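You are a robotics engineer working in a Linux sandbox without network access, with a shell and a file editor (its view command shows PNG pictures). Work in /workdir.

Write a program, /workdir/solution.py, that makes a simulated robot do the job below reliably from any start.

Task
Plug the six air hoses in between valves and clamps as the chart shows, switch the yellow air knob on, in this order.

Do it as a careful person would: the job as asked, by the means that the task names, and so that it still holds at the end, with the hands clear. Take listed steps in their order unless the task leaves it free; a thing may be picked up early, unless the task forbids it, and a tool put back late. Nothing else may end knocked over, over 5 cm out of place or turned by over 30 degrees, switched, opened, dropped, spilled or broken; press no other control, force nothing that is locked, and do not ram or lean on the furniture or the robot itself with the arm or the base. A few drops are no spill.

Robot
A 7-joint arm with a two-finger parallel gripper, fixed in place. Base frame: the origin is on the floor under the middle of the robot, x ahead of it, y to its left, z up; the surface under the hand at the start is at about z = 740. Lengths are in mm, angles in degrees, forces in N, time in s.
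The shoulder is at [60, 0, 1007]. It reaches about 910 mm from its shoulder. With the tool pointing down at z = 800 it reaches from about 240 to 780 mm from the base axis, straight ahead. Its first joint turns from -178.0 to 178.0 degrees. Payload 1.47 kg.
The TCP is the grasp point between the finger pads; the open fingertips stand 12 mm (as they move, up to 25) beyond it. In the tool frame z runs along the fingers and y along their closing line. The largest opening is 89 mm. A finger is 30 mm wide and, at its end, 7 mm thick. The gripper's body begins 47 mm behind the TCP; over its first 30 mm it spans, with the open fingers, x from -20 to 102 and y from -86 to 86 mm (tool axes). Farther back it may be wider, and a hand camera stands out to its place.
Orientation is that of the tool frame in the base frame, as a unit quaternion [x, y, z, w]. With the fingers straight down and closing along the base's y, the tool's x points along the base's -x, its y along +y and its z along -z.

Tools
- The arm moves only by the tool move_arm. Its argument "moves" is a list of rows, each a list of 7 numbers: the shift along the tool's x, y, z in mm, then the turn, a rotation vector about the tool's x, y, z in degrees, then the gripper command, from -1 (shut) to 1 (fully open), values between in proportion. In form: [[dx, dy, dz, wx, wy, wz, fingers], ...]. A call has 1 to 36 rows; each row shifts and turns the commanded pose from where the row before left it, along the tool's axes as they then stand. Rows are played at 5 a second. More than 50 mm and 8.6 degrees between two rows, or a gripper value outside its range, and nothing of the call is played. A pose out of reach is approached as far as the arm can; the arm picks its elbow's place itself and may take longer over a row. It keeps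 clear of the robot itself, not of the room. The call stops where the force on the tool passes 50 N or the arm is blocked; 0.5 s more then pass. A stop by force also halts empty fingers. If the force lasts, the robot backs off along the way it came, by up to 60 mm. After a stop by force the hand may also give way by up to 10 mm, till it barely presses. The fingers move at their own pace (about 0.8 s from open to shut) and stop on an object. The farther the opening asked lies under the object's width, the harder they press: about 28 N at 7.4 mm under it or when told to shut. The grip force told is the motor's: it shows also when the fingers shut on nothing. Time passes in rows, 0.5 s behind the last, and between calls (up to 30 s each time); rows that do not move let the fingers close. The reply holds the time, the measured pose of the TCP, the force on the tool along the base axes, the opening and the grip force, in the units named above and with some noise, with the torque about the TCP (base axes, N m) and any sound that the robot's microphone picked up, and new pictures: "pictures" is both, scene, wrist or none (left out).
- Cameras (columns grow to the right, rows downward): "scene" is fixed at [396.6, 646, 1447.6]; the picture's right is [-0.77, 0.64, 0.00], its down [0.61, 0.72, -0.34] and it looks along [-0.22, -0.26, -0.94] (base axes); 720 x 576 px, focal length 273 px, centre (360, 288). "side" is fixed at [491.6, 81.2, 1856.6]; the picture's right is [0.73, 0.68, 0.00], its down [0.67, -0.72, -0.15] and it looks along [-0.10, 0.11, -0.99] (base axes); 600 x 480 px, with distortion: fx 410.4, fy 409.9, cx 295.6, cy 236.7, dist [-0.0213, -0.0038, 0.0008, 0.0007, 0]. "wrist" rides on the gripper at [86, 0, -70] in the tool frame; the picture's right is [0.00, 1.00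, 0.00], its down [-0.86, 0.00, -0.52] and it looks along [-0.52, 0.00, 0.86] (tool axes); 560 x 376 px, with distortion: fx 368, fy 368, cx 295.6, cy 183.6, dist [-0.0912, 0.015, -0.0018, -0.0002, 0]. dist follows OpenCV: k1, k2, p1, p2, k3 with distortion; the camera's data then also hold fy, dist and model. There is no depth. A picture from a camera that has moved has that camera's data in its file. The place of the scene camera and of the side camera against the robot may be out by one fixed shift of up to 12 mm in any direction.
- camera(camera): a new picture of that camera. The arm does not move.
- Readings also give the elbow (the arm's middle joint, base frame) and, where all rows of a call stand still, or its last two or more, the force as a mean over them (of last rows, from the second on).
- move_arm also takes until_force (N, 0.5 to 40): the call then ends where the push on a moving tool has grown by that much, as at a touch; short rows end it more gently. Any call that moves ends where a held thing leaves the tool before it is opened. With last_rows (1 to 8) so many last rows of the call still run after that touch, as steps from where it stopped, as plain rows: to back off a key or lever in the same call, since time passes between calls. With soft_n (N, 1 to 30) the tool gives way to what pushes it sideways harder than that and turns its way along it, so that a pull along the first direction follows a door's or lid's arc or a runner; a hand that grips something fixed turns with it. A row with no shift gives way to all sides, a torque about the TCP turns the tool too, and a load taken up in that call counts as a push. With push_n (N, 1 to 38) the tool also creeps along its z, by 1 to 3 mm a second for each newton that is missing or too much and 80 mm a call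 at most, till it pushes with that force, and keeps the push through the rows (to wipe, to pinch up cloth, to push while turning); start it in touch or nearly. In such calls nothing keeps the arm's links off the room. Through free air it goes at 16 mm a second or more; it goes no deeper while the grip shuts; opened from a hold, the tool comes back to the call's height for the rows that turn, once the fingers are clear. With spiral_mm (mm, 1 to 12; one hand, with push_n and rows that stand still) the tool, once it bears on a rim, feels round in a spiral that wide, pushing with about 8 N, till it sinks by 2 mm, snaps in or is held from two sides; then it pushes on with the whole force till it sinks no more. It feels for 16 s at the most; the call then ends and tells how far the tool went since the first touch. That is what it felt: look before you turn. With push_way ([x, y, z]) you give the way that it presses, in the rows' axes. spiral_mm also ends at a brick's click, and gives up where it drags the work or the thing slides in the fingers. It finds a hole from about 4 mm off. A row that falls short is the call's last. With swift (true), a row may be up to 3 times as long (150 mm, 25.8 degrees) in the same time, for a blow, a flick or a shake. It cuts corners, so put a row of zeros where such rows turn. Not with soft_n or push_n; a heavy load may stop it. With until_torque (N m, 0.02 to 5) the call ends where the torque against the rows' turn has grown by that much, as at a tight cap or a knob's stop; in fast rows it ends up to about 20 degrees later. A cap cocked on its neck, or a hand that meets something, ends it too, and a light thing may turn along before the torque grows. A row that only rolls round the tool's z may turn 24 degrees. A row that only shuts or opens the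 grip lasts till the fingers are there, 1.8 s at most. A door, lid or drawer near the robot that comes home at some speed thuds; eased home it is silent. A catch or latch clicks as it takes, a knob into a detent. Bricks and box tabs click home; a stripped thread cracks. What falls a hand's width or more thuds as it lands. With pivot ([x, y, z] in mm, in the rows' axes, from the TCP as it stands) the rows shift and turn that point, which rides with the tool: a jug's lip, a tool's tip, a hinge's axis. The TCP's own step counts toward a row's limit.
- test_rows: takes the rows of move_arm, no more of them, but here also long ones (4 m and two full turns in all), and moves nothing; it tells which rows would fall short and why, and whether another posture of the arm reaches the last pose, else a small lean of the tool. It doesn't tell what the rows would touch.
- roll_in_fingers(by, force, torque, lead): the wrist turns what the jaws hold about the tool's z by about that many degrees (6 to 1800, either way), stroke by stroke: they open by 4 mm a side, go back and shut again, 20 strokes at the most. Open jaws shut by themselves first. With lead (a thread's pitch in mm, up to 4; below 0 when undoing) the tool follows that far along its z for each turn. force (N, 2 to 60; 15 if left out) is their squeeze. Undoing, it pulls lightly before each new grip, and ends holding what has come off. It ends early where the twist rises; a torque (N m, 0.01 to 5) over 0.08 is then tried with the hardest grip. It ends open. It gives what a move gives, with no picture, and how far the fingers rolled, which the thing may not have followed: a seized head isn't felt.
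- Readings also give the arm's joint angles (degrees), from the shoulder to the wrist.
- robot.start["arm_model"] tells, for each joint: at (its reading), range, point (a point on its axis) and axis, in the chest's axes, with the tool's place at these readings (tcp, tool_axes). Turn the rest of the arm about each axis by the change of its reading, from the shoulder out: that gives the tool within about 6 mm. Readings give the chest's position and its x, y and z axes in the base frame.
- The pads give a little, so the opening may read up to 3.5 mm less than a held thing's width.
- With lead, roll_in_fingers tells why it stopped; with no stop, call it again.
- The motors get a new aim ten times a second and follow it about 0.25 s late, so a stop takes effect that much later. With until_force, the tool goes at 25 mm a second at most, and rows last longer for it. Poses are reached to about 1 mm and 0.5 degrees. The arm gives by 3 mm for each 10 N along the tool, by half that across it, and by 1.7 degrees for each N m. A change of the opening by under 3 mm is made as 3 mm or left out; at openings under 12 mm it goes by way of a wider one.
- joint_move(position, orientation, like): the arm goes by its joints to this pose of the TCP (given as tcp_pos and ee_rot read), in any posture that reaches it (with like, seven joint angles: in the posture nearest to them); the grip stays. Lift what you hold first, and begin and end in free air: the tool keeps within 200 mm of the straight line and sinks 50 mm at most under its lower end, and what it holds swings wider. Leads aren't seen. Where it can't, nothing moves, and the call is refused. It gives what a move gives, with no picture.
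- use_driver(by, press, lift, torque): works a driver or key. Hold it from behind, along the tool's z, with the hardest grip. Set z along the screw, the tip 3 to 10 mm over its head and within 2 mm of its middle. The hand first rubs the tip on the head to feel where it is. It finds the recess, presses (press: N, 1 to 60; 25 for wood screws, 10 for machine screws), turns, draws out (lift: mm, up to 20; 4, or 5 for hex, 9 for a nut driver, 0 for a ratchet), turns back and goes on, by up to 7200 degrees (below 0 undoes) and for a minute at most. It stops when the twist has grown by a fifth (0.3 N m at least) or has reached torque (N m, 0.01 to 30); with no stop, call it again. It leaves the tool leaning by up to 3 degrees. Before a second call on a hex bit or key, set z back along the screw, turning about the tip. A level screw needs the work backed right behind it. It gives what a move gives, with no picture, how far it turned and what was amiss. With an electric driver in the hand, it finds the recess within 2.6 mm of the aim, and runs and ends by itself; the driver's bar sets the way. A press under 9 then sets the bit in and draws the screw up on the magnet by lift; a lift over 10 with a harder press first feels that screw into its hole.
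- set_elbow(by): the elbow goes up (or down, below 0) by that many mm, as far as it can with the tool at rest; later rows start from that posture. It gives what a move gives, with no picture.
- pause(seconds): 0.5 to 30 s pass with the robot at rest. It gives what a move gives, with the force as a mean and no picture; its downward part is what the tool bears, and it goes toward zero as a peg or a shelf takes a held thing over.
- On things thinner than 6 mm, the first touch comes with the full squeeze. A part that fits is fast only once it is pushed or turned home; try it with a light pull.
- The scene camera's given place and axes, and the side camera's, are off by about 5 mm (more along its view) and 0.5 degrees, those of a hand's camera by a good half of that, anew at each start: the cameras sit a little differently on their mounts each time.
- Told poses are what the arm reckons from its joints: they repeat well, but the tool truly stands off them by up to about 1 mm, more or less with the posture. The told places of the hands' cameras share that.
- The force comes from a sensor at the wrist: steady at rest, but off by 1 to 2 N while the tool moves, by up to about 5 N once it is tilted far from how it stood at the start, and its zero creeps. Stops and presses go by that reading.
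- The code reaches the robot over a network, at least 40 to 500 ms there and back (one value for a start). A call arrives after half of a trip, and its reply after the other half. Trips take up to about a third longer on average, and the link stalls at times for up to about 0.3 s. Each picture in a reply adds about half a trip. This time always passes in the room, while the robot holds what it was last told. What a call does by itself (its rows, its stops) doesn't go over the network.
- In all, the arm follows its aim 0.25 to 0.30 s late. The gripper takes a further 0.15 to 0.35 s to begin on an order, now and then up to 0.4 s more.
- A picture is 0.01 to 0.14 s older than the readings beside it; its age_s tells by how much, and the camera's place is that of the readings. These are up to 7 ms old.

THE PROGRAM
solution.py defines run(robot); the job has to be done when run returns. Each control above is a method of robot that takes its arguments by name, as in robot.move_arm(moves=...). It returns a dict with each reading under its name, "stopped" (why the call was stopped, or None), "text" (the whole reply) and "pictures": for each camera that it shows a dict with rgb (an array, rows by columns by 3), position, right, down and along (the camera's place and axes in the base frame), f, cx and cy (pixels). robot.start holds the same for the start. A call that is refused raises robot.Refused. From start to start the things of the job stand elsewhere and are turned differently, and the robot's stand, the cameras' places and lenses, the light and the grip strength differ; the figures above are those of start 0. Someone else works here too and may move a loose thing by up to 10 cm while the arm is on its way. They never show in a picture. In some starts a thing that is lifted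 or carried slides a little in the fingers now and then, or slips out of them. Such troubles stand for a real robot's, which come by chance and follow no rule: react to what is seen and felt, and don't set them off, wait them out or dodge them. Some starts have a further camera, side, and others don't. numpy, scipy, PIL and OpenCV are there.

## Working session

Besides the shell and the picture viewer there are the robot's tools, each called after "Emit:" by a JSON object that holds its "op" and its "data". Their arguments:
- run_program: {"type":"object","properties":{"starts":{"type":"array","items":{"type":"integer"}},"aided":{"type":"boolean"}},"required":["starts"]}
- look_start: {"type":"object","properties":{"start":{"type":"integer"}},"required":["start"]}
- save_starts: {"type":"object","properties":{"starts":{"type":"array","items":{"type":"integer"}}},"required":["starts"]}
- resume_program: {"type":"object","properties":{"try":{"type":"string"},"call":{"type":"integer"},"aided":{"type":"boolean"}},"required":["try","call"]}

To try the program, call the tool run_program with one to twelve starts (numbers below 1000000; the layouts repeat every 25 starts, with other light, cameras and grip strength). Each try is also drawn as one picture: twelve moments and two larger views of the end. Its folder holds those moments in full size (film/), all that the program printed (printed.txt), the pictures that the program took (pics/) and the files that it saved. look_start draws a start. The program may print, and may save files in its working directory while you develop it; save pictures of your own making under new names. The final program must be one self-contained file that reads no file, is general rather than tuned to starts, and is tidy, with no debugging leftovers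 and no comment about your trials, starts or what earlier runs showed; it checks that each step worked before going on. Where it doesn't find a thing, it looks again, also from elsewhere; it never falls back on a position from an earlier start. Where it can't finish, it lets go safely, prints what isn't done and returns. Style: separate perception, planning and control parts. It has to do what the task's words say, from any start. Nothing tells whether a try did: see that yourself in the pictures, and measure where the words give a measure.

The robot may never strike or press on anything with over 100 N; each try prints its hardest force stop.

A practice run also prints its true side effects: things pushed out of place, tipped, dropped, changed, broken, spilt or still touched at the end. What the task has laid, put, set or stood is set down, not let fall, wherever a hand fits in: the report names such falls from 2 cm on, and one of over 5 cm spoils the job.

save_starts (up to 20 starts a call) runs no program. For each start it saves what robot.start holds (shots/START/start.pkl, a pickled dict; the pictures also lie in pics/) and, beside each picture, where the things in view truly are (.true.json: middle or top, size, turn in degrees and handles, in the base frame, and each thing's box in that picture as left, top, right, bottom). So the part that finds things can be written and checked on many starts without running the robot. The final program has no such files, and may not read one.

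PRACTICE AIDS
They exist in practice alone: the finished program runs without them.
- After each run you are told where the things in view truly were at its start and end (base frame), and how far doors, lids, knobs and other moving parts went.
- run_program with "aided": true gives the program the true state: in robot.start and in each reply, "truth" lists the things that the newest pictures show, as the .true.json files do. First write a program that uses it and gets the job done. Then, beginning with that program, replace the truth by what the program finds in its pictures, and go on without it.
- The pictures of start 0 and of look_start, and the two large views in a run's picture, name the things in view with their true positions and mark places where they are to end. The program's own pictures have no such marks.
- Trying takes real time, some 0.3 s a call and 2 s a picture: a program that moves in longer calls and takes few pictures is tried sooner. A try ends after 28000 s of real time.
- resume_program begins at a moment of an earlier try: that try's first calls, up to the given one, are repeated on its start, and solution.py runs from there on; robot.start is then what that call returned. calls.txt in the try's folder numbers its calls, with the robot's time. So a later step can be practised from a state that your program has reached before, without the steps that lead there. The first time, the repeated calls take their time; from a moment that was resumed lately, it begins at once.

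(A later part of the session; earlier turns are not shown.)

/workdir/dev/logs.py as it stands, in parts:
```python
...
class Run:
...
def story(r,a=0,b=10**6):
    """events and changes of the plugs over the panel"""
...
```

```bash
cd /workdir; cat src/b_views.py src/c_things.py
```

```text
# =================================================================================================
# Perception
# =================================================================================================


def ramp(values, low, high):
    return np.clip((values - low) / (high - low), 0, 1)


class View:
    """A picture, its camera, and the hand that may hide part of it."""

    def __init__(self, picture, hand=None, gap=FULL_GAP):
        self.rgb = np.asarray(picture["rgb"], np.float32)
        self.size = np.array(self.rgb.shape[1::-1])
        self.focal = np.array([picture["f"], picture.get("fy", picture["f"])], float)
        self.centre = np.array([picture["cx"], picture["cy"]], float)
        self.distortion = np.array(picture.get("dist", np.zeros(5)), float)
        axes = np.column_stack([picture["right"], picture["down"], picture["along"]])
        self.told = Pose(np.array(picture["position"], float),
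                         Rotation.from_matrix(axes).as_matrix())
        self.hand, self.gap = hand, gap
        self.correct(np.zeros(6), np.ones(3))

    def mounted(self, mount):
        twist = Rotation.from_rotvec(mount[3:], degrees=True).as_matrix()
        return Pose(self.told.to_world(mount[:3]), self.told.R @ twist)

    def correct(self, mount, white, panel=None):
        """Allow for how the camera sits on its mount and for its colour cast.

        Brass has to be told from the bench's wood; before the panel a duller shade will do.
        """
        self.eye = self.mounted(mount)
        r, g, b = np.moveaxis(np.log(self.rgb / white.astype(np.float32) + 8), -1, 0)
        duller = np.float32(0.3) * (self.outline(panel, [PLATE_MIDDLE]) if panel else 0)
        self.maps = {"red": ramp(r - np.maximum(g, b), 0.55, 0.95),
                     "blue": ramp(b - r, 0.2, 0.6) * ramp(b - g, 0.05, 0.25),
                     "brass": ramp(g - b + duller, 0.62, 0.95) * ramp(r - g, 0.7, 0.5)}

    def project(self, points, eye=None):
        local = (eye or self.eye).to_local(points)
        depth = np.maximum(local[..., 2], 1e-3)
        x, y = np.clip(local[..., 0] / depth, -2, 2), np.clip(local[..., 1] / depth, -2, 2)
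        k1, k2, p1, p2, k3 = self.distortion
        r2 = x * x + y * y
        radial = 1 + r2 * (k1 + r2 * (k2 + r2 * k3))
        bent = [x * radial + 2 * p1 * x * y + p2 * (r2 + 2 * x * x),
                y * radial + 2 * p2 * x * y + p1 * (r2 + 2 * y * y)]
        pixels = np.stack(bent, axis=-1) * self.focal + self.centre
        return np.where((r2 < 4)[..., None], pixels, -1e3)

    def rays(self, pixels):
        matrix = np.eye(3)
        matrix[[0, 1], [0, 1]], matrix[:2, 2] = self.focal, self.centre
        flat = cv2.undistortPoints(np.reshape(pixels, (-1, 1, 2)).astype(float), matrix,
                                   self.distortion)[:, 0]
        return unit(np.column_stack([flat, np.ones(len(flat))]) @ self.eye.R.T)

    def sample(self, image, points):
        """What an image holds where these points show, and zero outside it."""
        pixels = self.project(points).astype(np.float32).reshape(-1, 2)
        padded = np.pad(pixels, ((0, -len(pixels) % 1024 + 1024), (0, 0))).reshape(-1, 1024, 2)
        values = cv2.remap(image, padded, None, cv2.INTER_LINEAR)
        shape = image.shape[2:]
        return values.reshape((-1,) + shape)[:len(pixels)].reshape(np.shape(points)[:-1] + shape)

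    def outline(self, frame, boxes):
        """The mask of the pixels that boxes cover."""
        mask = np.zeros(self.rgb.shape[:2], np.uint8)
        for box in boxes:
            pixels = self.project(frame.to_world(box_points([box], 12)))
            pixels = pixels[pixels[:, 0] > -1e3]
            if len(pixels) > 2:
                cv2.fillConvexPoly(mask, cv2.convexHull(np.round(pixels).astype(np.int32)), 1)
        return mask

    @cached_property
    def unhidden(self):
        """One where the fingers hide nothing."""
        if self.hand is None:
            return np.ones(self.rgb.shape[:2], np.float32)
        boxes = finger_boxes(self.gap) + body_boxes(self.gap)[:2]
        return 1 - cv2.dilate(self.outline(self.hand, boxes), np.ones((7, 7))).astype(np.float32)


def level_grid(frame, us, vs, z):
    u, v = np.meshgrid(us, vs)
    return frame.to_world(np.stack([u, v, np.full_like(u, z)], axis=-1))


def panel_frame(x, y, z, yaw):
    return Pose(np.array([x, y, z], float), turn(UP, yaw))


def guess_panel(view):
    """Where the pattern of port rings and knob fits a picture best: (score, panel frame)."""
    cell, rim = 4.0, 45
    xs, ys = np.arange(-100, 1100, cell), np.arange(-900, 900, cell)
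    grid = level_grid(panel_frame(0, 0, 0, 0), xs, ys, 791.0)
    spots = {}
    for colour, image in view.maps.items():
        flat = view.sample(image, grid)
        spot = cv2.GaussianBlur(flat, (0, 0), 2.0) - cv2.GaussianBlur(flat, (0, 0), 7.0)
        spots[colour] = np.tanh(spot / 0.25)
    marks = [(colour, place) for (_, colour), place in PORTS.items()] + 3 * [("brass", KNOB)]
    best = (-np.inf, None)
    for yaw in np.arange(-180, 180, 3.0):
        score = 0
        for colour, place in marks:
            dx, dy = np.round(turn(UP, yaw) @ place / cell)[:2].astype(int)
            score = score + spots[colour][rim + dy:dy - rim, rim + dx:dx - rim]
        row, column = np.unravel_index(score.argmax(), score.shape)
        if score[row, column] > best[0]:
            best = (score[row, column], panel_frame(xs[column + rim], ys[row + rim], 0, yaw))
    return best


def find_ring(view, place, colour, reach=10.0):
    """The pixel at the middle of the port ring that is expected near a place, or None."""
    cell, half = 0.5, 32
    ticks = np.arange(-half - reach / cell, half + reach / cell + 1) * cell
    patch = view.sample(view.rgb, level_grid(Pose(place, np.eye(3)), ticks, ticks, 0.0))
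    tint = (patch[..., 0] - patch[..., 2]) * (1 if colour == "red" else -1)
    radius = np.hypot(*np.mgrid[-half:half + 1, -half:half + 1]) * cell
    ring = cv2.GaussianBlur(((radius > 6.2) & (radius < 12.4)).astype(np.float32), (0, 0), 1.2)
    match = cv2.matchTemplate(tint, ring, cv2.TM_CCOEFF_NORMED)
    peak = np.array(np.unravel_index(match.argmax(), match.shape))
    if match.max() < 0.88 or peak.min() < 1 or peak.max() > len(match) - 2:
        return None
    row, column = peak
    lines = np.array([match[row, column - 1:column + 2], match[row - 1:row + 2, column]])
    fraction = 0.5 * (lines[:, 0] - lines[:, 2]) / (lines @ [1, -2, 1])
    return view.project(place + np.append((peak[::-1] + fraction) * cell - reach, 0))


def find_rings(view, panel):
    """Pairs of a port's place in the panel and its pixel."""
    found = [(place, find_ring(view, panel.to_world(place), colour))
             for (_, colour), place in PORTS.items()]
    return [(place, pixel) for place, pixel in found if pixel is not None]


def fit_panel(views, panel):
    """The panel's frame and the wrist camera's error on its mount, from the port rings."""
    sightings = [(view, *map(np.array, zip(*rings)))
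                 for view in views if (rings := find_rings(view, panel))]

    def misfit(x):
        frame = panel_frame(*x[:4])
        misses = [(view.project(frame.to_world(places), view.mounted(x[4:])) - pixels).ravel()
                  for view, places, pixels in sightings]
        return np.concatenate(misses + [x[2:3] / 2, x[4:7] / 5, x[7:] / 0.5])

    first = np.r_[panel.p, bearing(panel.R[:, 0]), np.zeros(6)]
    x = least_squares(misfit, first, loss="soft_l1").x
    return panel_frame(*x[:4]), x[4:]


def plate_white(view, panel):
    """The camera's colour cast, from the grey plate."""
    plate = level_grid(panel, np.arange(20.0, 150, 5), np.r_[-70.0:-40:5, 45.0:75:5], 750.0)
    seen = view.sample(view.rgb, plate)[view.sample(view.unhidden, plate) > 0.9]
    white = np.median(seen, axis=0) if len(seen) else np.ones(3)
    return white / white.mean()


def read_chart(view, panel):
    """Which clamp each valve feeds, by the chart's straight blue lines; None if it is unclear."""
    v, z = np.meshgrid(np.arange(420.0, -260, -1), np.arange(740.0, 1040))
    face = panel.to_world(np.stack([215 + 0.36 * (z - BENCH_Z), v, z], axis=-1))
    blue, red = (view.sample(view.maps[colour], face) for colour in ("blue", "red"))
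    disc = cv2.getStructuringElement(cv2.MORPH_ELLIPSE, (9, 9))
    blobs = cv2.morphologyEx((blue > 0.4).astype(np.uint8), cv2.MORPH_OPEN, disc)
    _, _, stats, dots = cv2.connectedComponentsWithStats(blobs)
    paper = cv2.blur(view.sample(view.rgb, face).min(axis=-1), (45, 45))
    bright = paper[dots[1:, 1].astype(int), dots[1:, 0].astype(int)] > 0.45 * paper.max()
    dots = dots[1:][bright & (stats[1:, 4] > 80) & (stats[1:, 4] < 450)]
    if len(dots) != 6:
        return None
    dots = dots[np.argsort(dots[:, 1])]
    valves, clamps = (row[np.argsort(row[:, 0])] for row in (dots[:3], dots[3:]))
    tint = view.sample(np.log(view.rgb[..., 2] + 8) - np.log(view.rgb[..., 0] + 8), face)
    thin = cv2.morphologyEx(tint, cv2.MORPH_TOPHAT, disc)
    ink = cv2.dilate(np.maximum.reduce([ramp(thin, 0.1, 0.3), blue, 0.6 * red]), np.ones((3, 3)))
    lines = np.round(segment_points(valves[:, None], clamps[None], 60)).astype(int)
    drawn = ink[lines[..., 1], lines[..., 0]].mean(axis=-1)
    order = max(itertools.permutations(range(3)), key=lambda o: drawn[range(3), o].sum())
    if drawn[range(3), order].min() < 0.8:
        return None
    return {valve: list(CLAMPS)[k] for valve, k in zip(VALVES, order)}


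# Marks by which a plug is known: (station, offset across, what shows there, weight).
PLUG_MARKS = ([(5, side, "brass", 1.0) for side in (-4.5, 0, 4.5)]
              + [(13, 0, "brass", 1.5), (19, 0, "brass", 1.0), (-9, 0, "brass", -2.0),
                 (29, 0, "brass", -1.0), (17, -8, "brass", -1.0), (17, 8, "brass", -1.0)]
              + [(s, side, "hose", 0.7) for s in (-4, -10, -16) for side in (-4.5, 0, 4.5)]
              + [(-27, 0, "hose", 0.7), (-36, 0, "hose", 0.7), (6, 0, "hose", -1.0),
                 (-32, -8, "hose", -0.5), (-32, 8, "hose", -0.5)])


def plug_likeness(view, colour, centres, axes):
    """How much the picture looks like a plug at each of these centres and axes, up to 1."""
    sideways = unit(np.cross(axes, centres - view.eye.p))
    nearer = np.cross(axes, sideways)
    score = 0
    for station, offset, what, weight in PLUG_MARKS:
        radius = sum(part[2] for part in PLUG_PARTS if part[0] <= station < part[1])
        bulge = np.sqrt(max(radius ** 2 - offset ** 2, 0))
        marks = centres + station * axes + offset * sideways + bulge * nearer
        score = score + weight * view.sample(view.maps[colour if what == "hose" else what], marks)
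    return score / sum(max(mark[3], 0) for mark in PLUG_MARKS)


def plug_image(eye, rays, plug, softness):
    """The shares of brass and of hose colour that a plug gives along rays from the eye."""
    lean = rays @ plug.axis
    slant = np.sqrt(np.maximum(1 - lean ** 2, 1e-4))
    towards = plug.centre - eye
    miss = np.abs(np.cross(rays, plug.axis) @ towards) / slant
    station = (lean * (rays @ towards) - towards @ plug.axis) / slant ** 2
    brass, hose = np.zeros(len(rays)), np.zeros(len(rays))
    for first, last, radius, is_brass in PLUG_PARTS[::-1 if lean.mean() > 0 else 1]:
        bulge = np.sqrt(np.maximum(radius ** 2 - miss ** 2, 0)) * np.abs(lean)
        beyond = (np.abs(station - (first + last) / 2) - (last - first) / 2) * slant - bulge
        cover = ramp(np.maximum(miss - radius, beyond), softness, -softness)
        hidden = cover * (ramp(miss, radius + softness, radius - softness) > 0)
        brass = np.maximum(brass, cover) if is_brass else brass * (1 - hidden)
        hose = hose * (1 - hidden) if is_brass else np.maximum(hose, cover)
    return brass, hose


def plug_patch(view, colour, plug, panel):
    """Rays round a plug in a picture, what they show, and whether that says anything of it."""
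    ends = view.project(plug.at(np.array([-30.0, 22.0])))
    scale = view.focal[0] / distance(plug.centre, view.eye.p)
    mask = np.zeros(view.rgb.shape[:2], np.uint8)
    cv2.line(mask, *map(tuple, np.round(ends).astype(int).tolist()), 1, max(int(24 * scale), 3))
    rows, columns = np.nonzero(mask * view.unhidden)
    stride = max(int(scale / 1.2), 1)
    picked = (rows % stride == 0) & (columns % stride == 0)
    rows, columns = rows[picked], columns[picked]
    if len(rows) < 20:
        return None
    rays = view.rays(np.column_stack([columns, rows]))
    reach = distance(plug.centre, view.eye.p)
    free = box_range(panel, PANEL_PARTS, view.eye.p, rays) > reach - 8
    return rays, [(view.maps[what][rows, columns],
                   free & ~np.isfinite(box_range(panel, PAINTED[what], view.eye.p, rays)))
                  for what in ("brass", colour)], max(1.2 / scale, 0.8)


def fit_plug(views, colour, plug, panel, firmness=(0.02, 0.02, 0.02, 0.01, 0.01), frame=np.eye(3)):
    """Refine a plug by its outline in pictures; returns it and how well it fits, up to 1.

    The plug is held to its first place along the frame's axes, and to its first axis sideways and
    upwards, with the given firmness.
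    """
    swing = np.array(across(plug.axis, frame[:, 2]))

    def moved(x):
        return Plug(plug.centre + frame @ x[:3], unit(plug.axis + np.radians(x[3:]) @ swing))

    def pairs(x, blur):
        return [(shown[usable], seen[usable]) for view, (rays, layers, softness) in patches
                for shown, (seen, usable) in zip(
                    plug_image(view.eye.p, rays, moved(x), softness * blur), layers)]

    def misfit(x, blur):
        return np.concatenate([shown - seen for shown, seen in pairs(x, blur)] + [x * firmness])

    x = np.zeros(5)
    for blur in (2.5, 1.0):
        patches = [(view, patch) for view in views
                   if (patch := plug_patch(view, colour, moved(x), panel))]
        if not patches:
            return plug, 0.0
        x = least_squares(misfit, x, args=(blur,), diff_step=None, x_scale=1.0, max_nfev=12,
                          ftol=1e-4).x
    shown, seen = (np.concatenate(side) for side in zip(*pairs(x, 1.0)))
    return moved(x), float(np.minimum(shown, seen).sum() / (shown.sum() + 20))


def pinched(plug):
    """A plug in the tool's frame, once the pads have centred it."""
    return Plug(plug.centre * [1, 0, 1], unit(plug.axis * [1, 0, 1]))


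def fit_held_plug(view, colour, grip, panel):
    """How a plug lies in the fingers, and how well that fits the picture."""
    sight = unit(grip.centre - LENS_PLACE)
    frame = view.hand.R @ np.column_stack([sight, np.cross([0, 1, 0], sight), [0, 1, 0]])
    plug, fit = fit_plug([view], colour, grip.to_world(view.hand), panel, (2, 0.05, 2, 1, 2), frame)
    return plug.to_local(view.hand), fit


def distinct(centres, axes, scores, least, most):
    """The best of many guesses at plugs, none of which overlaps a better one."""
    stations, found = np.linspace(-14, 14, 8), []
    spines = centres[:, None] + stations[:, None] * axes[:, None]
    left = np.nonzero(scores > least)[0]
    while len(left) and len(found) < most:
        best = left[scores[left].argmax()]
        found.append(Plug(centres[best], axes[best]))
        left = left[distance(spines[left, :, None], spines[best]).min(axis=(1, 2)) > 7]
    return found


def bright_pixels(image, stride):
    rows, columns = np.nonzero(image[::stride, ::stride] > 0.6)
    return np.column_stack([columns, rows]) * stride


def find_lying_plugs(view, colour, panel):
    """The plugs of a colour that lie on the bench."""
    pixels = bright_pixels(view.maps["brass"], max(int(500 / (view.eye.p[2] - BENCH_Z)), 1))
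    if not len(pixels):
        return []
    rays = view.rays(pixels)
    collars = view.eye.p + rays * ((panel.p[2] + LYING_Z - view.eye.p[2]) / rays[:, 2:])
    local = panel.to_local(collars)
    collars = collars[(rays[:, 2] < 0) & (local[:, 0] > BENCH_FRONT - 20)
                      & (box_distance(local, PAINTED["brass"]) > 15)][:3000]
    ways = np.array([heading(angle) for angle in range(0, 360, 5)])
    axes = np.tile(ways, (len(collars), 1))
    centres = np.repeat(collars, len(ways), axis=0) - 5 * axes
    return distinct(centres, axes, plug_likeness(view, colour, centres, axes), 0.6, 8)


def collar_places(views, panel, seated):
    """Places where two pictures show brass that is neither the knob nor a seated plug."""
    known = PAINTED["brass"] + [(u - 6, u + 6, v - 6, v + 6, z, z + 7)
                                for u, v, z in (PORTS[port] for port in seated)]
    strange = [view.maps["brass"] * (1 - view.outline(panel, known)).astype(np.float32)
               for view in views]
    heights = panel.p[2] + np.arange(LYING_Z - 2, 1000, 2.0)
    places = [np.empty((0, 3))]
    for (view, brass), (other, its_brass) in itertools.combinations(zip(views, strange), 2):
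        pixels = bright_pixels(brass, 2)
        if len(pixels):
            rays = view.rays(pixels[::len(pixels) // 2000 + 1])[:, None]
            points = view.eye.p + rays * (heights[:, None] - view.eye.p[2]) / rays[..., 2:]
            places.append(points[other.sample(cv2.dilate(its_brass, None), points) > 0.5])
    places = np.unique(np.round(np.vstack(places) / 3), axis=0) * 3
    return places[box_distance(panel.to_local(places), PANEL_PARTS) > 2]


def find_loose_plugs(views, colour, panel, seated, zone):
    """The plugs of a colour in a zone but in no port, from pictures from different sides."""
    collars = collar_places(views, panel, seated)
    collars = collars[box_distance(panel.to_local(collars), [zone]) < 0]
    collars = collars[::len(collars) // 1500 + 1]
    ways = np.array([np.sin(tilt) * heading(angle) - np.cos(tilt) * UP
                     for tilt in np.radians(np.arange(0.1, 140, 10))
                     for angle in np.arange(0, 360, 10 / np.sin(tilt))])
    axes = np.tile(ways, (len(collars), 1))
    centres = np.repeat(collars, len(ways), axis=0) - 6 * axes
    coloured = sum(view.sample(view.maps[colour], centres - 15 * axes) > 0.5 for view in views) > 1
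    if not coloured.any():
        return []
    centres, axes = centres[coloured], axes[coloured]
    scores = np.sort([plug_likeness(view, colour, centres, axes) for view in views], axis=0)
    fits = [fit_plug(views, colour, guess, panel)
            for guess in distinct(centres, axes, scores[-2:].mean(axis=0), 0.55, 7)]
    return [plug for plug, fit in sorted(fits, key=lambda pair: -pair[1]) if fit > 0.6]


def shows_no_plug(view, plug):
    """Whether a picture shows that a plug which should be here is not."""
    spine = plug.at(np.linspace(-30, -12, 10))
    coloured = cv2.dilate(np.maximum(view.maps["red"], view.maps["blue"]), None)
    return view.sample(view.unhidden, spine).min() > 0.9 and view.sample(coloured, spine).mean() < 0.4


def knob_angle(view, panel):
    """Where the knob's mark points in the panel's frame (0 is off, 90 on); None if it is hidden."""
    angles = np.arange(-180, 180, 2)
    marks = np.array([[KNOB + radius * heading(angle) + offset * heading(angle + 90)
                       for radius in range(7, 17) for offset in (-3.6, 0, 3.6)]
                      for angle in angles])
    shine = np.log(view.sample(view.rgb, panel.to_world(marks))[..., 0] + 8)
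    left, middle, right = np.median(shine.reshape(len(angles), -1, 3), axis=1).T
    contrast = cv2.blur(np.minimum(left, right) - middle, (1, 3))[:, 0]
    return float(angles[contrast.argmax()]) if contrast.max() > 0.1 else None


@dataclass
class Hose:
    """A hose on the bench: its plugs and its middle line from the first to the second."""
    plugs: tuple
    line: np.ndarray
    crossed: list = ()

    def reversed(self):
        return Hose(self.plugs[::-1], self.line[::-1],
                    [(len(self.line) - 1 - place, above) for place, above in self.crossed])

    @property
    def side(self):
        """1 where the other leg belongs on the left, looking along the first plug; else -1."""
        turns = wrapped(np.diff(bearing(np.diff(self.line, axis=0))))
        return -1 if turns.sum() > 0 else 1

    @property
    def untwisted(self):
        """Whether it lies as an open U, so that it is known how it will hang."""
        half = len(self.line) // 2
        return distance(self.line[:half - 6, None], self.line[half + 6:]).min() > 18


def hose_ridges(view, colour):
    """An image that is brightest along the middle of hoses, and middling behind the fingers."""
    shine = view.rgb[..., 0 if colour == "red" else 2]
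    solid = view.maps[colour] > 0.9
    level = np.percentile(shine[solid], 70) if solid.any() else 255.0
    ridges = cv2.GaussianBlur(view.maps[colour] * np.minimum(shine / level, 1), (0, 0), 1.0)
    return np.where(view.unhidden > 0, ridges, 0.45).astype(np.float32)


def trace_leg(view, ridges, plug, height, sense):
    """Likely courses of a hose from a plug to the top of its bend: (scores, lines, bearings)."""
    step = HOSE_LENGTH / 2 / len(HOSE_BENDS)
    lines = np.append(plug.at(-PLUG_TIP)[:2], height)[None, None]
    bearings, scores = np.array([bearing(-plug.axis)]), np.zeros(1)
    choices = np.array([-20, -12, -7, -3.5, -1.5, 0, 1.5, 3.5, 7, 12, 20])
    for k, usual in enumerate(sense * HOSE_BENDS):
        parent = np.repeat(np.arange(len(lines)), len(choices))
        extra = np.tile(choices, len(lines))
        onward = bearings[parent] + usual + extra
        way = np.column_stack([np.cos(np.radians(onward)), np.sin(np.radians(onward)), 0 * extra])
        place = lines[parent, -1] + step * way
        total = (scores[parent] + view.sample(ridges, place)
                 + view.sample(ridges, place - step / 2 * way)
                 - (0.015 if k > 1 else 0.002) * np.abs(extra) * np.minimum(np.abs(extra), 10))
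        order = np.argsort(-total)[:1500]
        cells = np.round(place[order, :2] / 1.5) @ [1e6, 1e3] + np.round(onward[order] / 4)
        best = order[np.sort(np.unique(cells, return_index=True)[1])[:250]]
        lines = np.concatenate([lines[parent[best]], place[best, None]], axis=1)
        bearings, scores = onward[best], total[best]
    return scores, lines, bearings


def join_legs(leg, other):
    """The best whole line from two sets of legs that bend towards each other, and its score."""
    (worth, lines, ways), (other_worth, other_lines, other_ways) = leg, other
    apart = distance(lines[:, None, -1], other_lines[:, -1])
    kink = np.abs(wrapped(ways[:, None] - other_ways + 180))
    total = (worth[:, None] + other_worth - 0.6 * np.maximum(apart - 5, 0)
             - 0.1 * np.maximum(kink - 15, 0))
    a, b = np.unravel_index(total.argmax(), total.shape)
    top = (lines[a, -1] + other_lines[b, -1]) / 2
    return total[a, b], np.vstack([lines[a, :-1], top, other_lines[b, -2::-1]])


def trace_hoses(view, colour, plugs, panel):
    """Pair plugs by following their hoses to where they meet."""
    ridges, height = hose_ridges(view, colour), panel.p[2] + BENCH_Z + 4
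    legs = [{sense: trace_leg(view, ridges, plug, height, sense) for sense in (1, -1)}
            for plug in plugs]
    joined = {(i, j): max((join_legs(legs[i][sense], legs[j][-sense]) for sense in (1, -1)),
                          key=lambda join: join[0])
              for i, j in itertools.combinations(range(len(plugs)), 2)}
    sets = [pairs for count in range(4) for pairs in itertools.combinations(joined, count)
            if len(set(sum(pairs, ()))) == 2 * count]
    best = max(sets, key=lambda pairs: sum(joined[pair][0] - 55 for pair in pairs))
    return [Hose((plugs[i], plugs[j]), joined[i, j][1]) for i, j in best]


def crossings(hose, other):
    """Where two hoses cross, as fractional places in the lines of each."""
    a, b = hose.line[:-1, None, :2], other.line[None, :-1, :2]
    da, db = np.diff(hose.line, axis=0)[:, None, :2], np.diff(other.line, axis=0)[None, :, :2]

    def cross(first, second):
        return first[..., 0] * second[..., 1] - first[..., 1] * second[..., 0]

    s, t = cross(b - a, db) / (cross(da, db) + 1e-9), cross(b - a, da) / (cross(da, db) + 1e-9)
    return [(i + s[i, j], j + t[i, j])
            for i, j in zip(*np.nonzero((s >= 0) & (s < 1) & (t >= 0) & (t < 1)))]


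def along_line(line, places):
    return np.stack([np.interp(places, np.arange(len(line)), part) for part in line.T], axis=-1)


def shading_break(view, colour, hose, place):
    """How sharply the shading changes along a hose near a place; the upper hose's does not."""
    points = along_line(hose.line, place + np.linspace(-2.2, 2.2, 41)) + 3 * UP
    sideways = np.cross(unit(np.gradient(points, axis=0)), UP)
    band = points[:, None] + sideways[:, None] * np.linspace(-1.5, 1.5, 5)[:, None]
    shine = np.log(view.sample(view.rgb, band)[..., 0 if colour == "red" else 2] + 5)
    return float(np.abs(shine[4:] - shine[:-4]).mean())


def crossings_of(view, colour, hose, hoses):
    """Where others cross a hose: (place in its line, how clearly it lies on top, or below 0 not)."""
    return [(place, np.log(shading_break(view, colour, other, its)
                           / shading_break(view, colour, hose, place)))
            for other in hoses if other is not hose for place, its in crossings(hose, other)]


def find_hoses(view, colour, panel):
    """The hoses of a colour on the bench, and all plugs seen there."""
    plugs = find_lying_plugs(view, colour, panel)
    hoses = trace_hoses(view, colour, plugs, panel)
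    for hose in hoses:
        hose.crossed = crossings_of(view, colour, hose, hoses)
    return hoses, plugs
```

```bash
cd /workdir/dev; cat logs.py tap.py mk.sh ed.py resume.py ctx.py t6.py; ls ../runs
```

```text
from lib import *
import pickle, glob
def read(run):
    return pickle.load(open(f'/workdir/runs/{run}/log.pkl','rb'))
def views_of(log, mount=np.zeros(6), white=np.ones(3), P=None):
    out=[]; last=None
    for i,(name,kw,r) in enumerate(log):
        if 'tcp_pos' in r: last=r
        if i and 'wrist' in r.get('pictures',{}):
            v=View(r['pictures']['wrist'],Pose(np.array(last['tcp_pos']),Rotation.from_quat(last['ee_rot']).as_matrix()),last['finger_gap']); v.correct(mount,white,P); v.call=i; out.append(v)
    return out
def surveys():
    for d in sorted(glob.glob('/workdir/runs/00[89]_*')):
        run=d.split('/')[-1]; log,notes=read(run); p,R,mount,white=notes[0]
        vs=views_of(log,mount,white); 
        yield run.split('start')[1], Pose(p,R), vs, ({'blue':vs[3:5],'red':vs[6:8]} if len(vs)==8 else {'blue':vs[3:4],'red':vs[5:6]})
def sheet(ims,cols,name='a'):
    h=max(i.shape[0] for i in ims); w=max(i.shape[1] for i in ims); M=np.zeros((h*-(-len(ims)//cols),w*cols,3),np.uint8)
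    for k,i in enumerate(ims): M[k//cols*h:k//cols*h+i.shape[0],k%cols*w:k%cols*w+i.shape[1]]=np.clip(i,0,255)
    cv2.imwrite(f'/workdir/tmp/{name}.png',M[...,::-1])
def label(im,t):
    im=np.ascontiguousarray(np.clip(im,0,255).astype(np.uint8)); cv2.putText(im,str(t),(3,16),0,0.55,(255,255,0),2); return im
np.set_printoptions(suppress=True, precision=1, linewidth=200)
def thaw(x):
    if isinstance(x,tuple) and len(x)==2 and isinstance(x[0],str) and isinstance(x[1],dict) and x[0] in globals(): return globals()[x[0]](**{k:thaw(v) for k,v in x[1].items()})
    if isinstance(x,tuple) and len(x)==6 and isinstance(x[0],str) and x[0]=='room':
        r=Room(thaw(x[1]),x[5]); r.seated,r.arches,r.loose_end=x[2:5]; return r
    if isinstance(x,(list,tuple)): return type(x)(thaw(v) for v in x)
    if isinstance(x,dict): return {k:thaw(v) for k,v in x.items()}
    return x
class Run:
    def __init__(s,run):
        s.name=run; s.log,notes=read(run); s.notes=[(n,a,thaw(args),thaw(r),b) for n,a,args,r,b in notes]
        fp=[n for n in s.notes if n[0]=='fit_panel']; s.P,s.mount=fp[-1][3]; s.white=[n for n in s.notes if n[0]=='plate_white'][-1][3]
        s.views={v.call:v for v in views_of(s.log,s.mount,s.white,s.P)}
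    def pose(s,i):
        while 'tcp_pos' not in s.log[i][2]: i-=1
        r=s.log[i][2]; return Pose(np.array(r['tcp_pos']),Rotation.from_quat(r['ee_rot']).as_matrix())
    def of(s,name): return [n for n in s.notes if n[0]==name]
    def truth(s,i,zmin=752): return [(t['name'][0],s.P.to_local(np.array(t['centre'])).round(),t['tilt']) for t in s.log[i][2].get('truth',[]) if 'plug' in t['name'] and t['centre'][2]>zmin]
    def dump(s,a=1,b=None,q=False):
        for i in range(a,min(b or len(s.log),len(s.log))):
            n,kw,r=s.log[i]
            if 'refused' in r: print(i,n,'REFUSED',np.round(kw.get('like',0))); continue
            if n=='camera': print(i,'camera',*['%s%s%s'%t for t in s.truth(i)]); continue
            p=s.pose(i); z=p.R[:,2]@s.P.R
            print(i,n[:4],len(kw.get('moves',[])),kw.get('until_force',''),'t',r['time_s'],s.P.to_local(p.p),'psi %.0f tilt %.0f cam %.0f'%(bearing(z),angle_between(z,-UP),bearing(p.R[:,0]@s.P.R)),'F',np.array(r['contact_force'])@s.P.R,'gap',r['finger_gap'],r.get('heard',''),(r['stopped'] or '')[:60],np.round(r['joint angles']).astype(int) if q else '')
    def pics(s,calls,cols=3,scale=1,name='a'):
        sheet([label(cv2.resize(s.views[c].rgb,None,fx=scale,fy=scale),c) for c in calls],cols,name)
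def story(r,a=0,b=10**6):
    """events and changes of the plugs over the panel"""
    ev={}
    for n in r.notes:
        if n[0] in ('plug_in_first','plug_in_second','grasp','seat_plug','set_down','recover','switch_on','check_plugs'):
            ev.setdefault(n[1],[]).insert(0,n[0]+(' '+''.join(n[2][2]) if n[0]=='seat_plug' else ''))
            if isinstance(n[3],tuple) and n[3] and isinstance(n[3][0],str) and n[3][0]=='Setback' and n[0] in('plug_in_first','plug_in_second','switch_on'): ev.setdefault(n[4],[]).insert(0,'!!'+n[3][1][:40])
    last={}
    for i,(n,kw,x) in enumerate(r.log):
        if not a<=i<b: continue
        out=list(ev.get(i,[]))
        for c,p,t in r.truth(i):
            if abs(p[1])>200: continue
            key=next((k for k,v in last.items() if v[0]==c and distance(v[1],p)<1.8 and abs(v[2]-t)<5),None)
            if key is None: out.append('%s(%d,%d,%d)%d'%(c,*p,t)); last={k:v for k,v in last.items() if not(v[0]==c and distance(v[1],p)<8)}; last[i,len(out)]=(c,p,t)
        if x.get('heard'): out.append(str(x['heard']))
        if out: print(i,' '.join(out),end=' | ')
    print()

# ---- dev only ----
import pickle, time, traceback
NOTES = []
class Tap:
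    def __init__(s, robot):
        s._r = robot; s.start = robot.start; s.Refused = robot.Refused; s.log = [('start', {}, robot.start)]; s.t0 = time.time()
    def __getattr__(s, name):
        f = getattr(s._r, name)
        def call(**kw):
            try: r = f(**kw)
            except s.Refused as e:
                s.log.append((name, kw, {'refused': str(e)})); print('REFUSED', name, str(e)[:100]); raise
            s.log.append((name, kw, r)); return r
        return call
def _plain(x, d=0):
    if isinstance(x, View): return ('view', getattr(x, 'call', None))
    if isinstance(x, Room): return ('room', _plain(x.panel), set(x.seated), dict(x.arches), x.loose_end, x.cameras)
    if hasattr(x, '__dataclass_fields__'): return (type(x).__name__, {k: _plain(getattr(x, k)) for k in x.__dataclass_fields__})
    if isinstance(x, (list, tuple)): return type(x)(_plain(v) for v in x)
    if isinstance(x, dict): return {k: _plain(v) for k, v in x.items()}
    if isinstance(x, set): return set(x)
    if isinstance(x, (Job, Arm)): return None
    return x
_depth = [0]
def _spy(f, name, deep=True):
    def g(*a, **k):
        n = len(TAP.log); args = _plain(a); t = time.process_time(); _depth[0] += deep
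        try: r = f(*a, **k)
        except Setback as e:
            NOTES.append((name, n, args, ('Setback', str(e)), len(TAP.log))); raise
        finally: _depth[0] -= deep
        if not _depth[0]: NOTES.append((name, n, args, _plain(r), len(TAP.log)))
        return r
    return g
for _n in 'fit_panel plate_white read_chart find_hoses fit_plug fit_held_plug find_loose_plugs knob_angle plan_pick plan_fetch plan_placings plan_second_plug plan_knob plan_shifting'.split() + globals().get('SPIED', []):
    if _n in globals(): globals()[_n] = _spy(globals()[_n], _n)
for _c in (Job, Arm):
    for _n in 'grasp enter_port set_down seat_plug plug_in_first plug_in_second switch_on push_home holds_fast recover shut_on'.split():
        if hasattr(_c, _n): setattr(_c, _n, _spy(getattr(_c, _n), _n, False))
_look = Arm.look
def _l(self):
    v = _look(self); v.call = len(TAP.log) - 1; return v
Arm.look = _l
_run = run
def run(robot):
    global TAP
    TAP = t = Tap(robot)
    try: _run(t)
    except Exception: print(traceback.format_exc()[-900:])
    finally:
        last = [r for _, _, r in t.log if 'time_s' in r][-1]
        print('real %.0f cpu %.0f robot %.0f calls %d' % (time.time() - t.t0, time.process_time(), last['time_s'], len(t.log)))
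        pickle.dump((t.log, NOTES), open('log.pkl', 'wb'))
#!/bin/bash
# mk.sh extra...  -> solution.py from the parts in src plus extras from dev
cd /workdir/dev; cat ../src/[a-g]_*.py > lib.py; cat lib.py "$@" > /workdir/solution.py; python3 -m py_compile /workdir/solution.py
def edit(p, *pairs):
    p='/workdir/src/'+p if '/' not in p else p
    s=open(p).read()
    for a,b in pairs:
        if isinstance(a,tuple):
            i=s.index(a[0]); j=s.index(a[1],i) if a[1] else len(s); s=s[:i]+b+s[j:]
        else:
            assert s.count(a)==1,(p,a,s.count(a)); s=s.replace(a,b)
    open(p,'w').write(s)
# resume.py run call  -> ctx.py with make_job(robot) holding the state of that moment
import sys
from logs import *
r=Run(sys.argv[1]); call=int(sys.argv[2])
rooms=[(n[1],a) for n in r.notes for a in n[2] if isinstance(a,Room)]
before=[x for x in rooms if x[0]<=call+1]; room=max(before or rooms[:1],key=lambda x:x[0])[1]
seated=set(room.seated)
for n in r.of('seat_plug'):
    if n[4]<=call+1 and n[3] is None: seated.add(n[2][2])
L=lambda x: 'None' if x is None else 'np.array(%s)'%np.round(x,5).tolist()
open('ctx.py','w').write(f'''
def make_job(robot):
    robot.start.setdefault('pictures', {{}})
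    job = Job(robot); job.overviews = {{}}
    room = job.room = Room(Pose({L(r.P.p)}, Rotation.from_matrix({L(r.P.R)}).as_matrix()), {L(room.cameras)})
    job.arm.panel = room.panel; job.arm.mount, job.arm.white = {L(r.mount)}, {L(r.white)}
    job.arm.opening = 0.0 if job.arm.gap < 17 else job.arm.gap
    room.seated = {seated!r}; room.loose_end = {L(room.loose_end)}
    for a, b in {list(room.arches)!r}: room.arches[a, b] = arch_beads(room.seated_plug(a), room.seated_plug(b))
    NOTES.append(('fit_panel', 0, (), _plain((room.panel, job.arm.mount)), 0)); NOTES.append(('plate_white', 0, (), job.arm.white, 0))
    return job
''')
print('seated',seated)

def make_job(robot):
    robot.start.setdefault('pictures', {})
    job = Job(robot); job.overviews = {}
    room = job.room = Room(Pose(np.array([436.96037, 365.58963, -0.10472]), Rotation.from_matrix(np.array([[0.70707, -0.70715, 0.0], [0.70715, 0.70707, 0.0], [0.0, 0.0, 1.0]])).as_matrix()), np.array([[399.5, -637.6, 1452.9], [389.5, 85.1, 1831.6]]))
    job.arm.mount, job.arm.white = np.array([-0.83441, 0.0994, 3.68239, -0.18466, 0.09552, -0.12594]), np.array([1.0276999473571777, 1.012030005455017, 0.9602699875831604])
    job.arm.opening = 0.0 if job.arm.gap < 17 else job.arm.gap
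    room.seated = set(); room.loose_end = None
    for a, b in []: room.arches[a, b] = arch_beads(room.seated_plug(a), room.seated_plug(b))
    NOTES.append(('fit_panel', 0, (), _plain((room.panel, job.arm.mount)), 0)); NOTES.append(('plate_white', 0, (), job.arm.white, 0))
    return job
import sys,time
from lib import *
from mont import load
def rep(room,pl):
    l=room.panel.to_local
    return '%s cost %.0f psi %.0f land %s'%(pl.port,pl.cost,wrapped(bearing(pl.seat.R[:,2]@room.panel.R)),l(pl.landing)[:2].round())
for s in map(int,sys.argv[1:]):
    st=load(s); vs={k:View(p) for k,p in st['pictures'].items()}
    P=max((guess_panel(v) for v in vs.values()),key=lambda g:g[0])[1]
    room=Room(P,[v.eye.p for k,v in vs.items() if k!='wrist']); q=np.array(st['joint angles'])
    print('== start',s,'robot at',P.to_local(SHOULDER).round())
    for valve,clamp in (('1','B'),('2','A'),('3','C')):
        for colour in ('blue','red'):
            ports=((valve,colour),(clamp,colour)); t=time.time()
            best=plan_placings(room,ports,q); t1=time.time()-t
            for side,pl in best.items(): print('  ',side,rep(room,pl))
            pl=min(best.values(),key=lambda p:p.cost); room.seated.add(pl.port); room.loose_end=pl.landing
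            other=ports[1-ports.index(pl.port)]; t=time.time()
            r=plan_second_plug(room,Plug(pl.landing,-UP),pl.port,other,q)
            if r:
                grip,take,tr,seat,_=r
                print('      second slant %.0f psi2 %.0f psi3 %.0f via %s'%(np.degrees(np.arcsin(grip.axis[0])),bearing(take.R[:,2]@P.R),bearing(seat.R[:,2]@P.R),P.to_local(tr[1].p).round()),'t %.1f %.1f'%(t1,time.time()-t))
            else: print('      NO SECOND')
            room.seated.add(other); room.loose_end=None; room.arches[ports]=arch_beads(*map(room.seated_plug,ports))
    k=plan_knob(room,0,q); print('knob',k and ((k[0][0].R.T@P.R)[[0,2]].round(2).tolist(),k[1].round()))
003_start0
004_start0
005_start0
006_start0
007_start0
008_start1
008_start13
008_start17
008_start8
009_start0
009_start15
009_start19
009_start2
009_start20
009_start21
009_start22
009_start23
009_start24
009_start31
009_start4
009_start9
010_start13
010_start15
010_start21
010_start31
011_start0
011_start1
011_start15
011_start17
012_start0
013_start15
014_start0
014_start1
014_start15
014_start17
015_start15
016_start15
017_start15
018_start15
019_start0
019_start1
019_start15
019_start17
```

View /workdir/start0/pics/000_side.png

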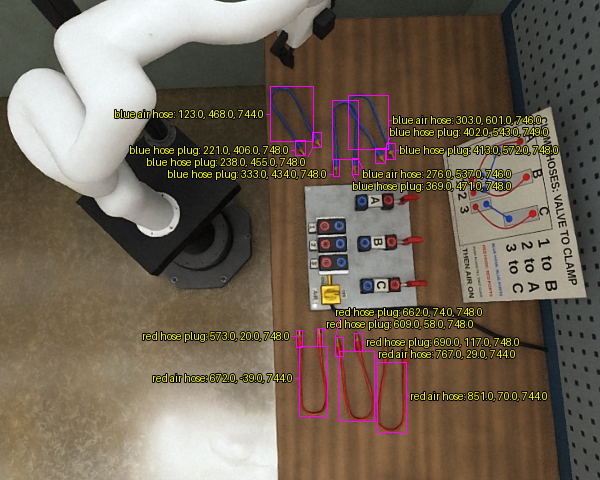

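```bash
cd /workdir/dev; ls ../runs/019_start17 ../runs/019_start17/film; python3 -c "
from logs import *
for s in (17,15,1,0):
    r=Run('019_start%d'%s); print('=====',s); story(r)
"
```

```text
../runs/019_start17:
calls.txt
film
film.png
log.pkl
pics
printed.txt
solution.py

../runs/019_start17/film:
00_0s.png
01_42s.png
02_68s.png
03_111s.png
04_141s.png
05_200s.png
06_252s.png
07_348s.png
08_433s.png
09_602s.png
10_703s.png
11_797s.png
===== 17
10 plug_in_first | 13 grasp | 22 b(-224,190,877)19 b(-57,166,1147)55 | 23 b(34,25,1029)16 b(-24,53,1160)1 | 24 b(55,-18,798)4 b(-33,51,851)2 | 25 seat_plug 1blue | 26 b(54,-17,799)11 b(-32,49,819)2 | 27 b(-32,48,807)0 | 28 b(-32,48,805)1 | 29 b(54,-16,799)16 | 30 b(-32,48,801)1 snap | 37 plug_in_second | 50 b(32,1,853)6 | 51 seat_plug Bblue | 52 b(32,3,816)6 | 53 b(33,2,808)6 | 54 b(31,3,810)7 | 55 b(32,6,818)7 | 56 b(32,3,808)8 | 57 b(33,5,815)9 | 58 b(32,0,817)9 | 59 b(33,0,812)9 | 60 b(33,0,819)9 | 61 b(31,7,817)10 | 62 b(31,6,811)10 | 63 b(31,7,819)10 | 64 b(33,-3,816)10 | 65 b(33,-3,812)10 | 66 b(33,-3,818)10 | 67 b(30,2,817)10 | 68 b(32,3,809)8 | 69 b(29,2,815)9 | 70 b(36,3,817)8 | 71 b(35,3,812)8 | 72 b(35,4,818)9 | 73 b(54,-16,854)14 | 74 set_down b(55,-17,831)21 | 75 b(55,-17,799)21 | 78 recover !!the plug did not find its port | 79 plug_in_second | 91 b(57,-17,799)19 | 92 b(33,0,851)3 | 93 seat_plug Bblue | 94 b(33,2,817)2 | 95 b(33,1,807)2 | 96 b(33,1,805)2 | 97 b(34,1,803)2 | 99 b(34,0,798)2 snap | 106 plug_in_first | 108 grasp | 119 set_down | 131 grasp | 141 set_down | 147 grasp | 157 r(47,-150,1255)69 r(-72,-182,1000)8 | 158 r(106,-16,1159)5 r(60,-34,1027)19 | 159 r(104,3,850)5 r(49,-33,773)15 | 160 seat_plug Bred | 161 r(103,0,817)4 | 162 r(104,0,807)2 r(51,-30,774)12 | 163 r(104,0,805)2 | 165 r(104,0,802)2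 | 167 r(103,0,798)0 snap | 174 plug_in_second | 190 r(-70,47,855)2 | 191 seat_plug 1red | 192 r(-71,49,819)2 | 193 r(-70,49,806)1 | 196 r(-70,49,800)2 snap | 203 plug_in_first | 206 grasp | 216 set_down | 228 grasp | 237 b(29,149,1184)35 | 238 b(-36,16,1161)1 b(10,-23,1052)31 | 239 b(-32,0,851)1 b(21,53,774)10 | 240 seat_plug 2blue | 241 b(-32,1,818)2 b(18,53,774)4 | 242 b(-32,0,807)1 | 244 b(-32,0,804)1 b(17,51,774)1 | 245 b(-32,0,800)2 snap | 252 plug_in_second | 266 b(33,112,852)2 | 267 seat_plug Ablue | 268 b(33,111,818)1 | 269 b(34,112,805)2 | 270 b(33,112,803)1 | 272 b(33,112,799)1 snap | 279 plug_in_first | 282 grasp | 291 r(-278,-192,954)15 | 292 r(-78,-3,1161)2 r(-156,23,1034)11 | 293 r(-69,-1,851)2 r(-146,13,764)10 | 294 seat_plug 2red | 295 r(-71,-1,820)3 | 296 r(-70,1,812)1 r(-144,13,764)5 | 297 r(-70,1,819)1 | 299 r(-70,2,808)4 | 300 r(-144,15,764)7 | 301 r(-70,1,806)4 | 304 r(-70,1,804)3 | 305 r(-70,1,800)2 r(-143,13,764)3 snap | 312 plug_in_second | 326 r(104,110,853)2 | 327 seat_plug Ared | 328 r(104,111,818)0 | 329 r(104,112,810)2 | 332 r(105,110,811)3 | 333 r(105,110,818)3 | 334 r(104,114,817)3 | 335 r(104,112,808)2 | 336 r(104,112,804)2 | 338 r(104,112,800)2 | 339 r(103,112,798)2 snap | 346 plug_in_first | 353 grasp | 362 b(108,153,1233)67 | 363 b(-43,-49,1160)2 b(16,-32,1024)17 | 364 b(-32,-50,851)2 b(29,-32,774)13 | 365 seat_plug 3blue | 366 b(-33,-47,818)3 | 367 b(-32,-48,807)1 | 369 b(-32,-48,804)0 | 370 b(-32,-48,800)1 b(27,-34,774)10 snap | 377 plug_in_second | 389 b(36,-90,844)3 r(102,-3,799)11 r(-69,47,801)7 | 390 b(26,-54,858)10 r(103,0,800)2 | 391 set_down b(26,-34,803)10 r(-69,48,801)2 | 394 b(11,-88,759)94 b(9,-29,763)63 r(-12,99,761)70 pop, pop, thud | 395 recover !!the arm fell short | 396 plug_in_second | 400 recover !!the loose plug stood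 where it could not  | 401 plug_in_second | 406 recover !!the loose plug stood where it could not  | 407 plug_in_second | 411 recover !!the loose plug stood where it could not  | 412 plug_in_second | 416 recover !!the loose plug stood where it could not  | 417 plug_in_second | 421 recover !!the loose plug stood where it could not  | 
===== 15
10 plug_in_first | 13 grasp | 22 set_down | 28 grasp | 37 b(-24,43,1160)3 b(50,-1,1044)11 | 38 b(-33,45,850)3 b(46,53,773)9 | 39 seat_plug 1blue | 40 b(-34,47,818)3 b(45,53,773)4 | 41 b(-33,49,806)2 b(43,52,773)2 | 43 b(-33,49,804)2 | 44 b(-33,49,799)2 snap | 46 b(42,50,773)4 | 48 b(42,52,773)1 | 51 plug_in_second | 63 b(33,2,851)1 | 64 seat_plug Bblue | 65 b(32,2,817)0 | 66 b(32,1,806)1 | 67 b(32,1,803)1 | 69 b(33,0,798)1 snap | 76 plug_in_first | 78 grasp | 87 set_down | 95 grasp | 105 set_down | 112 grasp | 124 seat_plug 1red | 130 snap | 137 plug_in_second | 148 seat_plug Bred | 155 snap | 162 plug_in_first | 164 grasp | 169 recover !!the fingers came down on something | 170 plug_in_first | 172 grasp | 182 set_down | 189 grasp | 203 b(242,135,1327)124 b(189,184,968)17 | 204 b(243,29,1340)116 b(205,137,997)22 | 205 b(51,28,1182)40 b(19,126,968)15 | 206 b(-35,16,1159)2 b(30,62,1052)10 | 207 b(-30,-2,850)2 b(4,57,773)12 | 208 seat_plug 2blue b(-30,0,850)2 | 209 b(-32,0,819)2 b(3,55,773)9 | 210 b(-33,1,808)1 | 211 b(-33,1,805)1 | 213 b(-32,0,799)0 b(3,53,773)9 snap | 220 plug_in_second | 227 grasp | 229 b(-1,30,760)70 | 230 b(-1,28,759)72 | 233 recover !!the fingers shut to 0 mm instead of 6 mm | 235 b(5,39,771)28 | 236 plug_in_second | 242 grasp | 243 b(-1,28,761)68 | 244 b(-2,26,760)80 | 245 b(-3,25,758)93 | 247 recover !!the fingers shut to 0 mm instead of 6 mm | 248 b(-3,31,761)67 | 249 b(0,45,766)49 b(32,-2,806)6 | 250 plug_in_second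 | 259 recover !!the loose plug stood where it could not  | 260 plug_in_second | 266 recover !!the loose plug stood where it could not  | 267 plug_in_second | 276 recover !!the loose plug stood where it could not  | 
===== 1
10 plug_in_first | 13 grasp | 23 b(-203,190,1216)25 | 24 b(-43,42,1161)2 b(20,-61,1042)16 | 25 b(-33,47,850)2 b(15,45,772)23 | 26 seat_plug 1blue | 27 b(-31,48,819)3 b(13,46,773)20 | 28 b(-32,49,809)1 | 29 b(-32,49,806)1 | 30 b(13,44,773)18 | 31 b(-32,49,801)1 snap | 38 plug_in_second | 47 b(17,45,771)32 | 48 b(9,42,763)64 | 49 recover !!the fingers met something | 50 b(4,42,769)41 | 52 plug_in_second | 58 b(8,23,760)80 | 60 recover !!the loose plug is not where it was seen | 61 b(1,-5,761)76 | 63 plug_in_second | 76 recover !!the loose plug stood where it could not  | 77 plug_in_second | 82 recover !!the loose plug stood where it could not  | 83 plug_in_second | 89 recover !!the loose plug stood where it could not  | 90 plug_in_second | 96 recover !!the loose plug stood where it could not  | 
===== 0
10 plug_in_first | 13 grasp | 22 b(52,1,1053)33 b(30,-12,1159)8 | 23 b(41,81,774)9 b(32,-1,848)8 | 24 seat_plug Bblue | 25 b(40,79,774)5 b(32,-1,818)7 | 26 b(42,79,774)4 b(32,0,812)11 | 27 b(31,-1,819)11 | 28 b(35,0,819)11 | 29 b(36,2,808)8 | 32 b(44,79,774)8 | 33 b(37,2,807)13 | 34 b(46,79,774)13 | 36 b(50,81,772)25 b(40,4,806)21 | 38 b(54,81,770)36 | 39 b(42,4,806)27 | 40 b(55,83,768)45 | 41 b(28,74,767)50 b(40,6,808)30 | 42 b(27,56,762)66 b(56,16,796)109 | 44 recover !!the fingers met something | 47 plug_in_first | 56 grasp | 65 b(-118,191,764)6 | 66 set_down | 78 grasp | 87 b(-25,43,1160)6 b(44,28,1042)15 | 88 b(28,54,762)66 b(-32,45,849)6 b(45,77,774)12 | 89 seat_plug 1blue | 90 b(-31,48,819)5 b(42,76,774)5 | 91 b(29,52,762)66 b(-31,49,807)3 | 93 b(-31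,49,805)3 | 94 b(41,74,774)9 | 96 b(-32,48,800)1 snap | 103 plug_in_second | 108 grasp | 109 b(30,50,763)65 b(30,81,763)63 | 110 b(28,83,764)61 | 111 b(33,47,763)65 b(28,85,762)68 | 112 b(30,51,762)68 b(42,85,765)57 | 113 b(29,52,817)68 b(52,15,797)102 b(60,86,763)65 | 114 b(47,47,828)68 b(56,14,797)102 b(67,91,762)69 | 115 set_down b(48,47,799)68 b(59,16,796)108 | 116 b(47,47,765)68 b(59,18,796)109 b(79,88,762)66 | 117 b(45,47,763)65 | 118 b(45,81,762)66 | 119 recover !!the loose plug stood where it could not  | 120 plug_in_second | 125 grasp | 126 b(61,15,796)105 b(44,83,762)68 | 127 b(47,45,762)67 b(74,16,796)109 | 128 b(52,41,762)68 b(-30,48,800)4 b(42,84,761)74 | 129 recover !!the fingers met something b(76,16,796)108 | 130 b(44,83,762)67 | 132 plug_in_second | 137 grasp | 141 b(-32,48,800)1 | 143 b(51,42,822)68 b(75,13,796)101 b(55,88,762)66 | 144 b(28,48,832)68 b(69,7,797)95 b(71,73,761)70 | 145 set_down b(29,48,803)68 b(66,8,797)97 b(79,88,761)71 | 146 b(28,48,779)68 b(66,10,798)105 b(-30,48,800)2 b(79,90,759)89 | 147 b(38,58,789)85 b(64,26,787)107 b(79,89,760)80 | 148 b(39,61,763)63 b(69,29,759)92 b(-32,48,800)1 b(80,86,760)72 | 149 recover !!the loose plug stood where it could not  | 150 plug_in_second | 155 recover !!the loose plug stood where it could not  | 156 plug_in_second | 162 recover !!the loose plug stood where it could not  | 
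```

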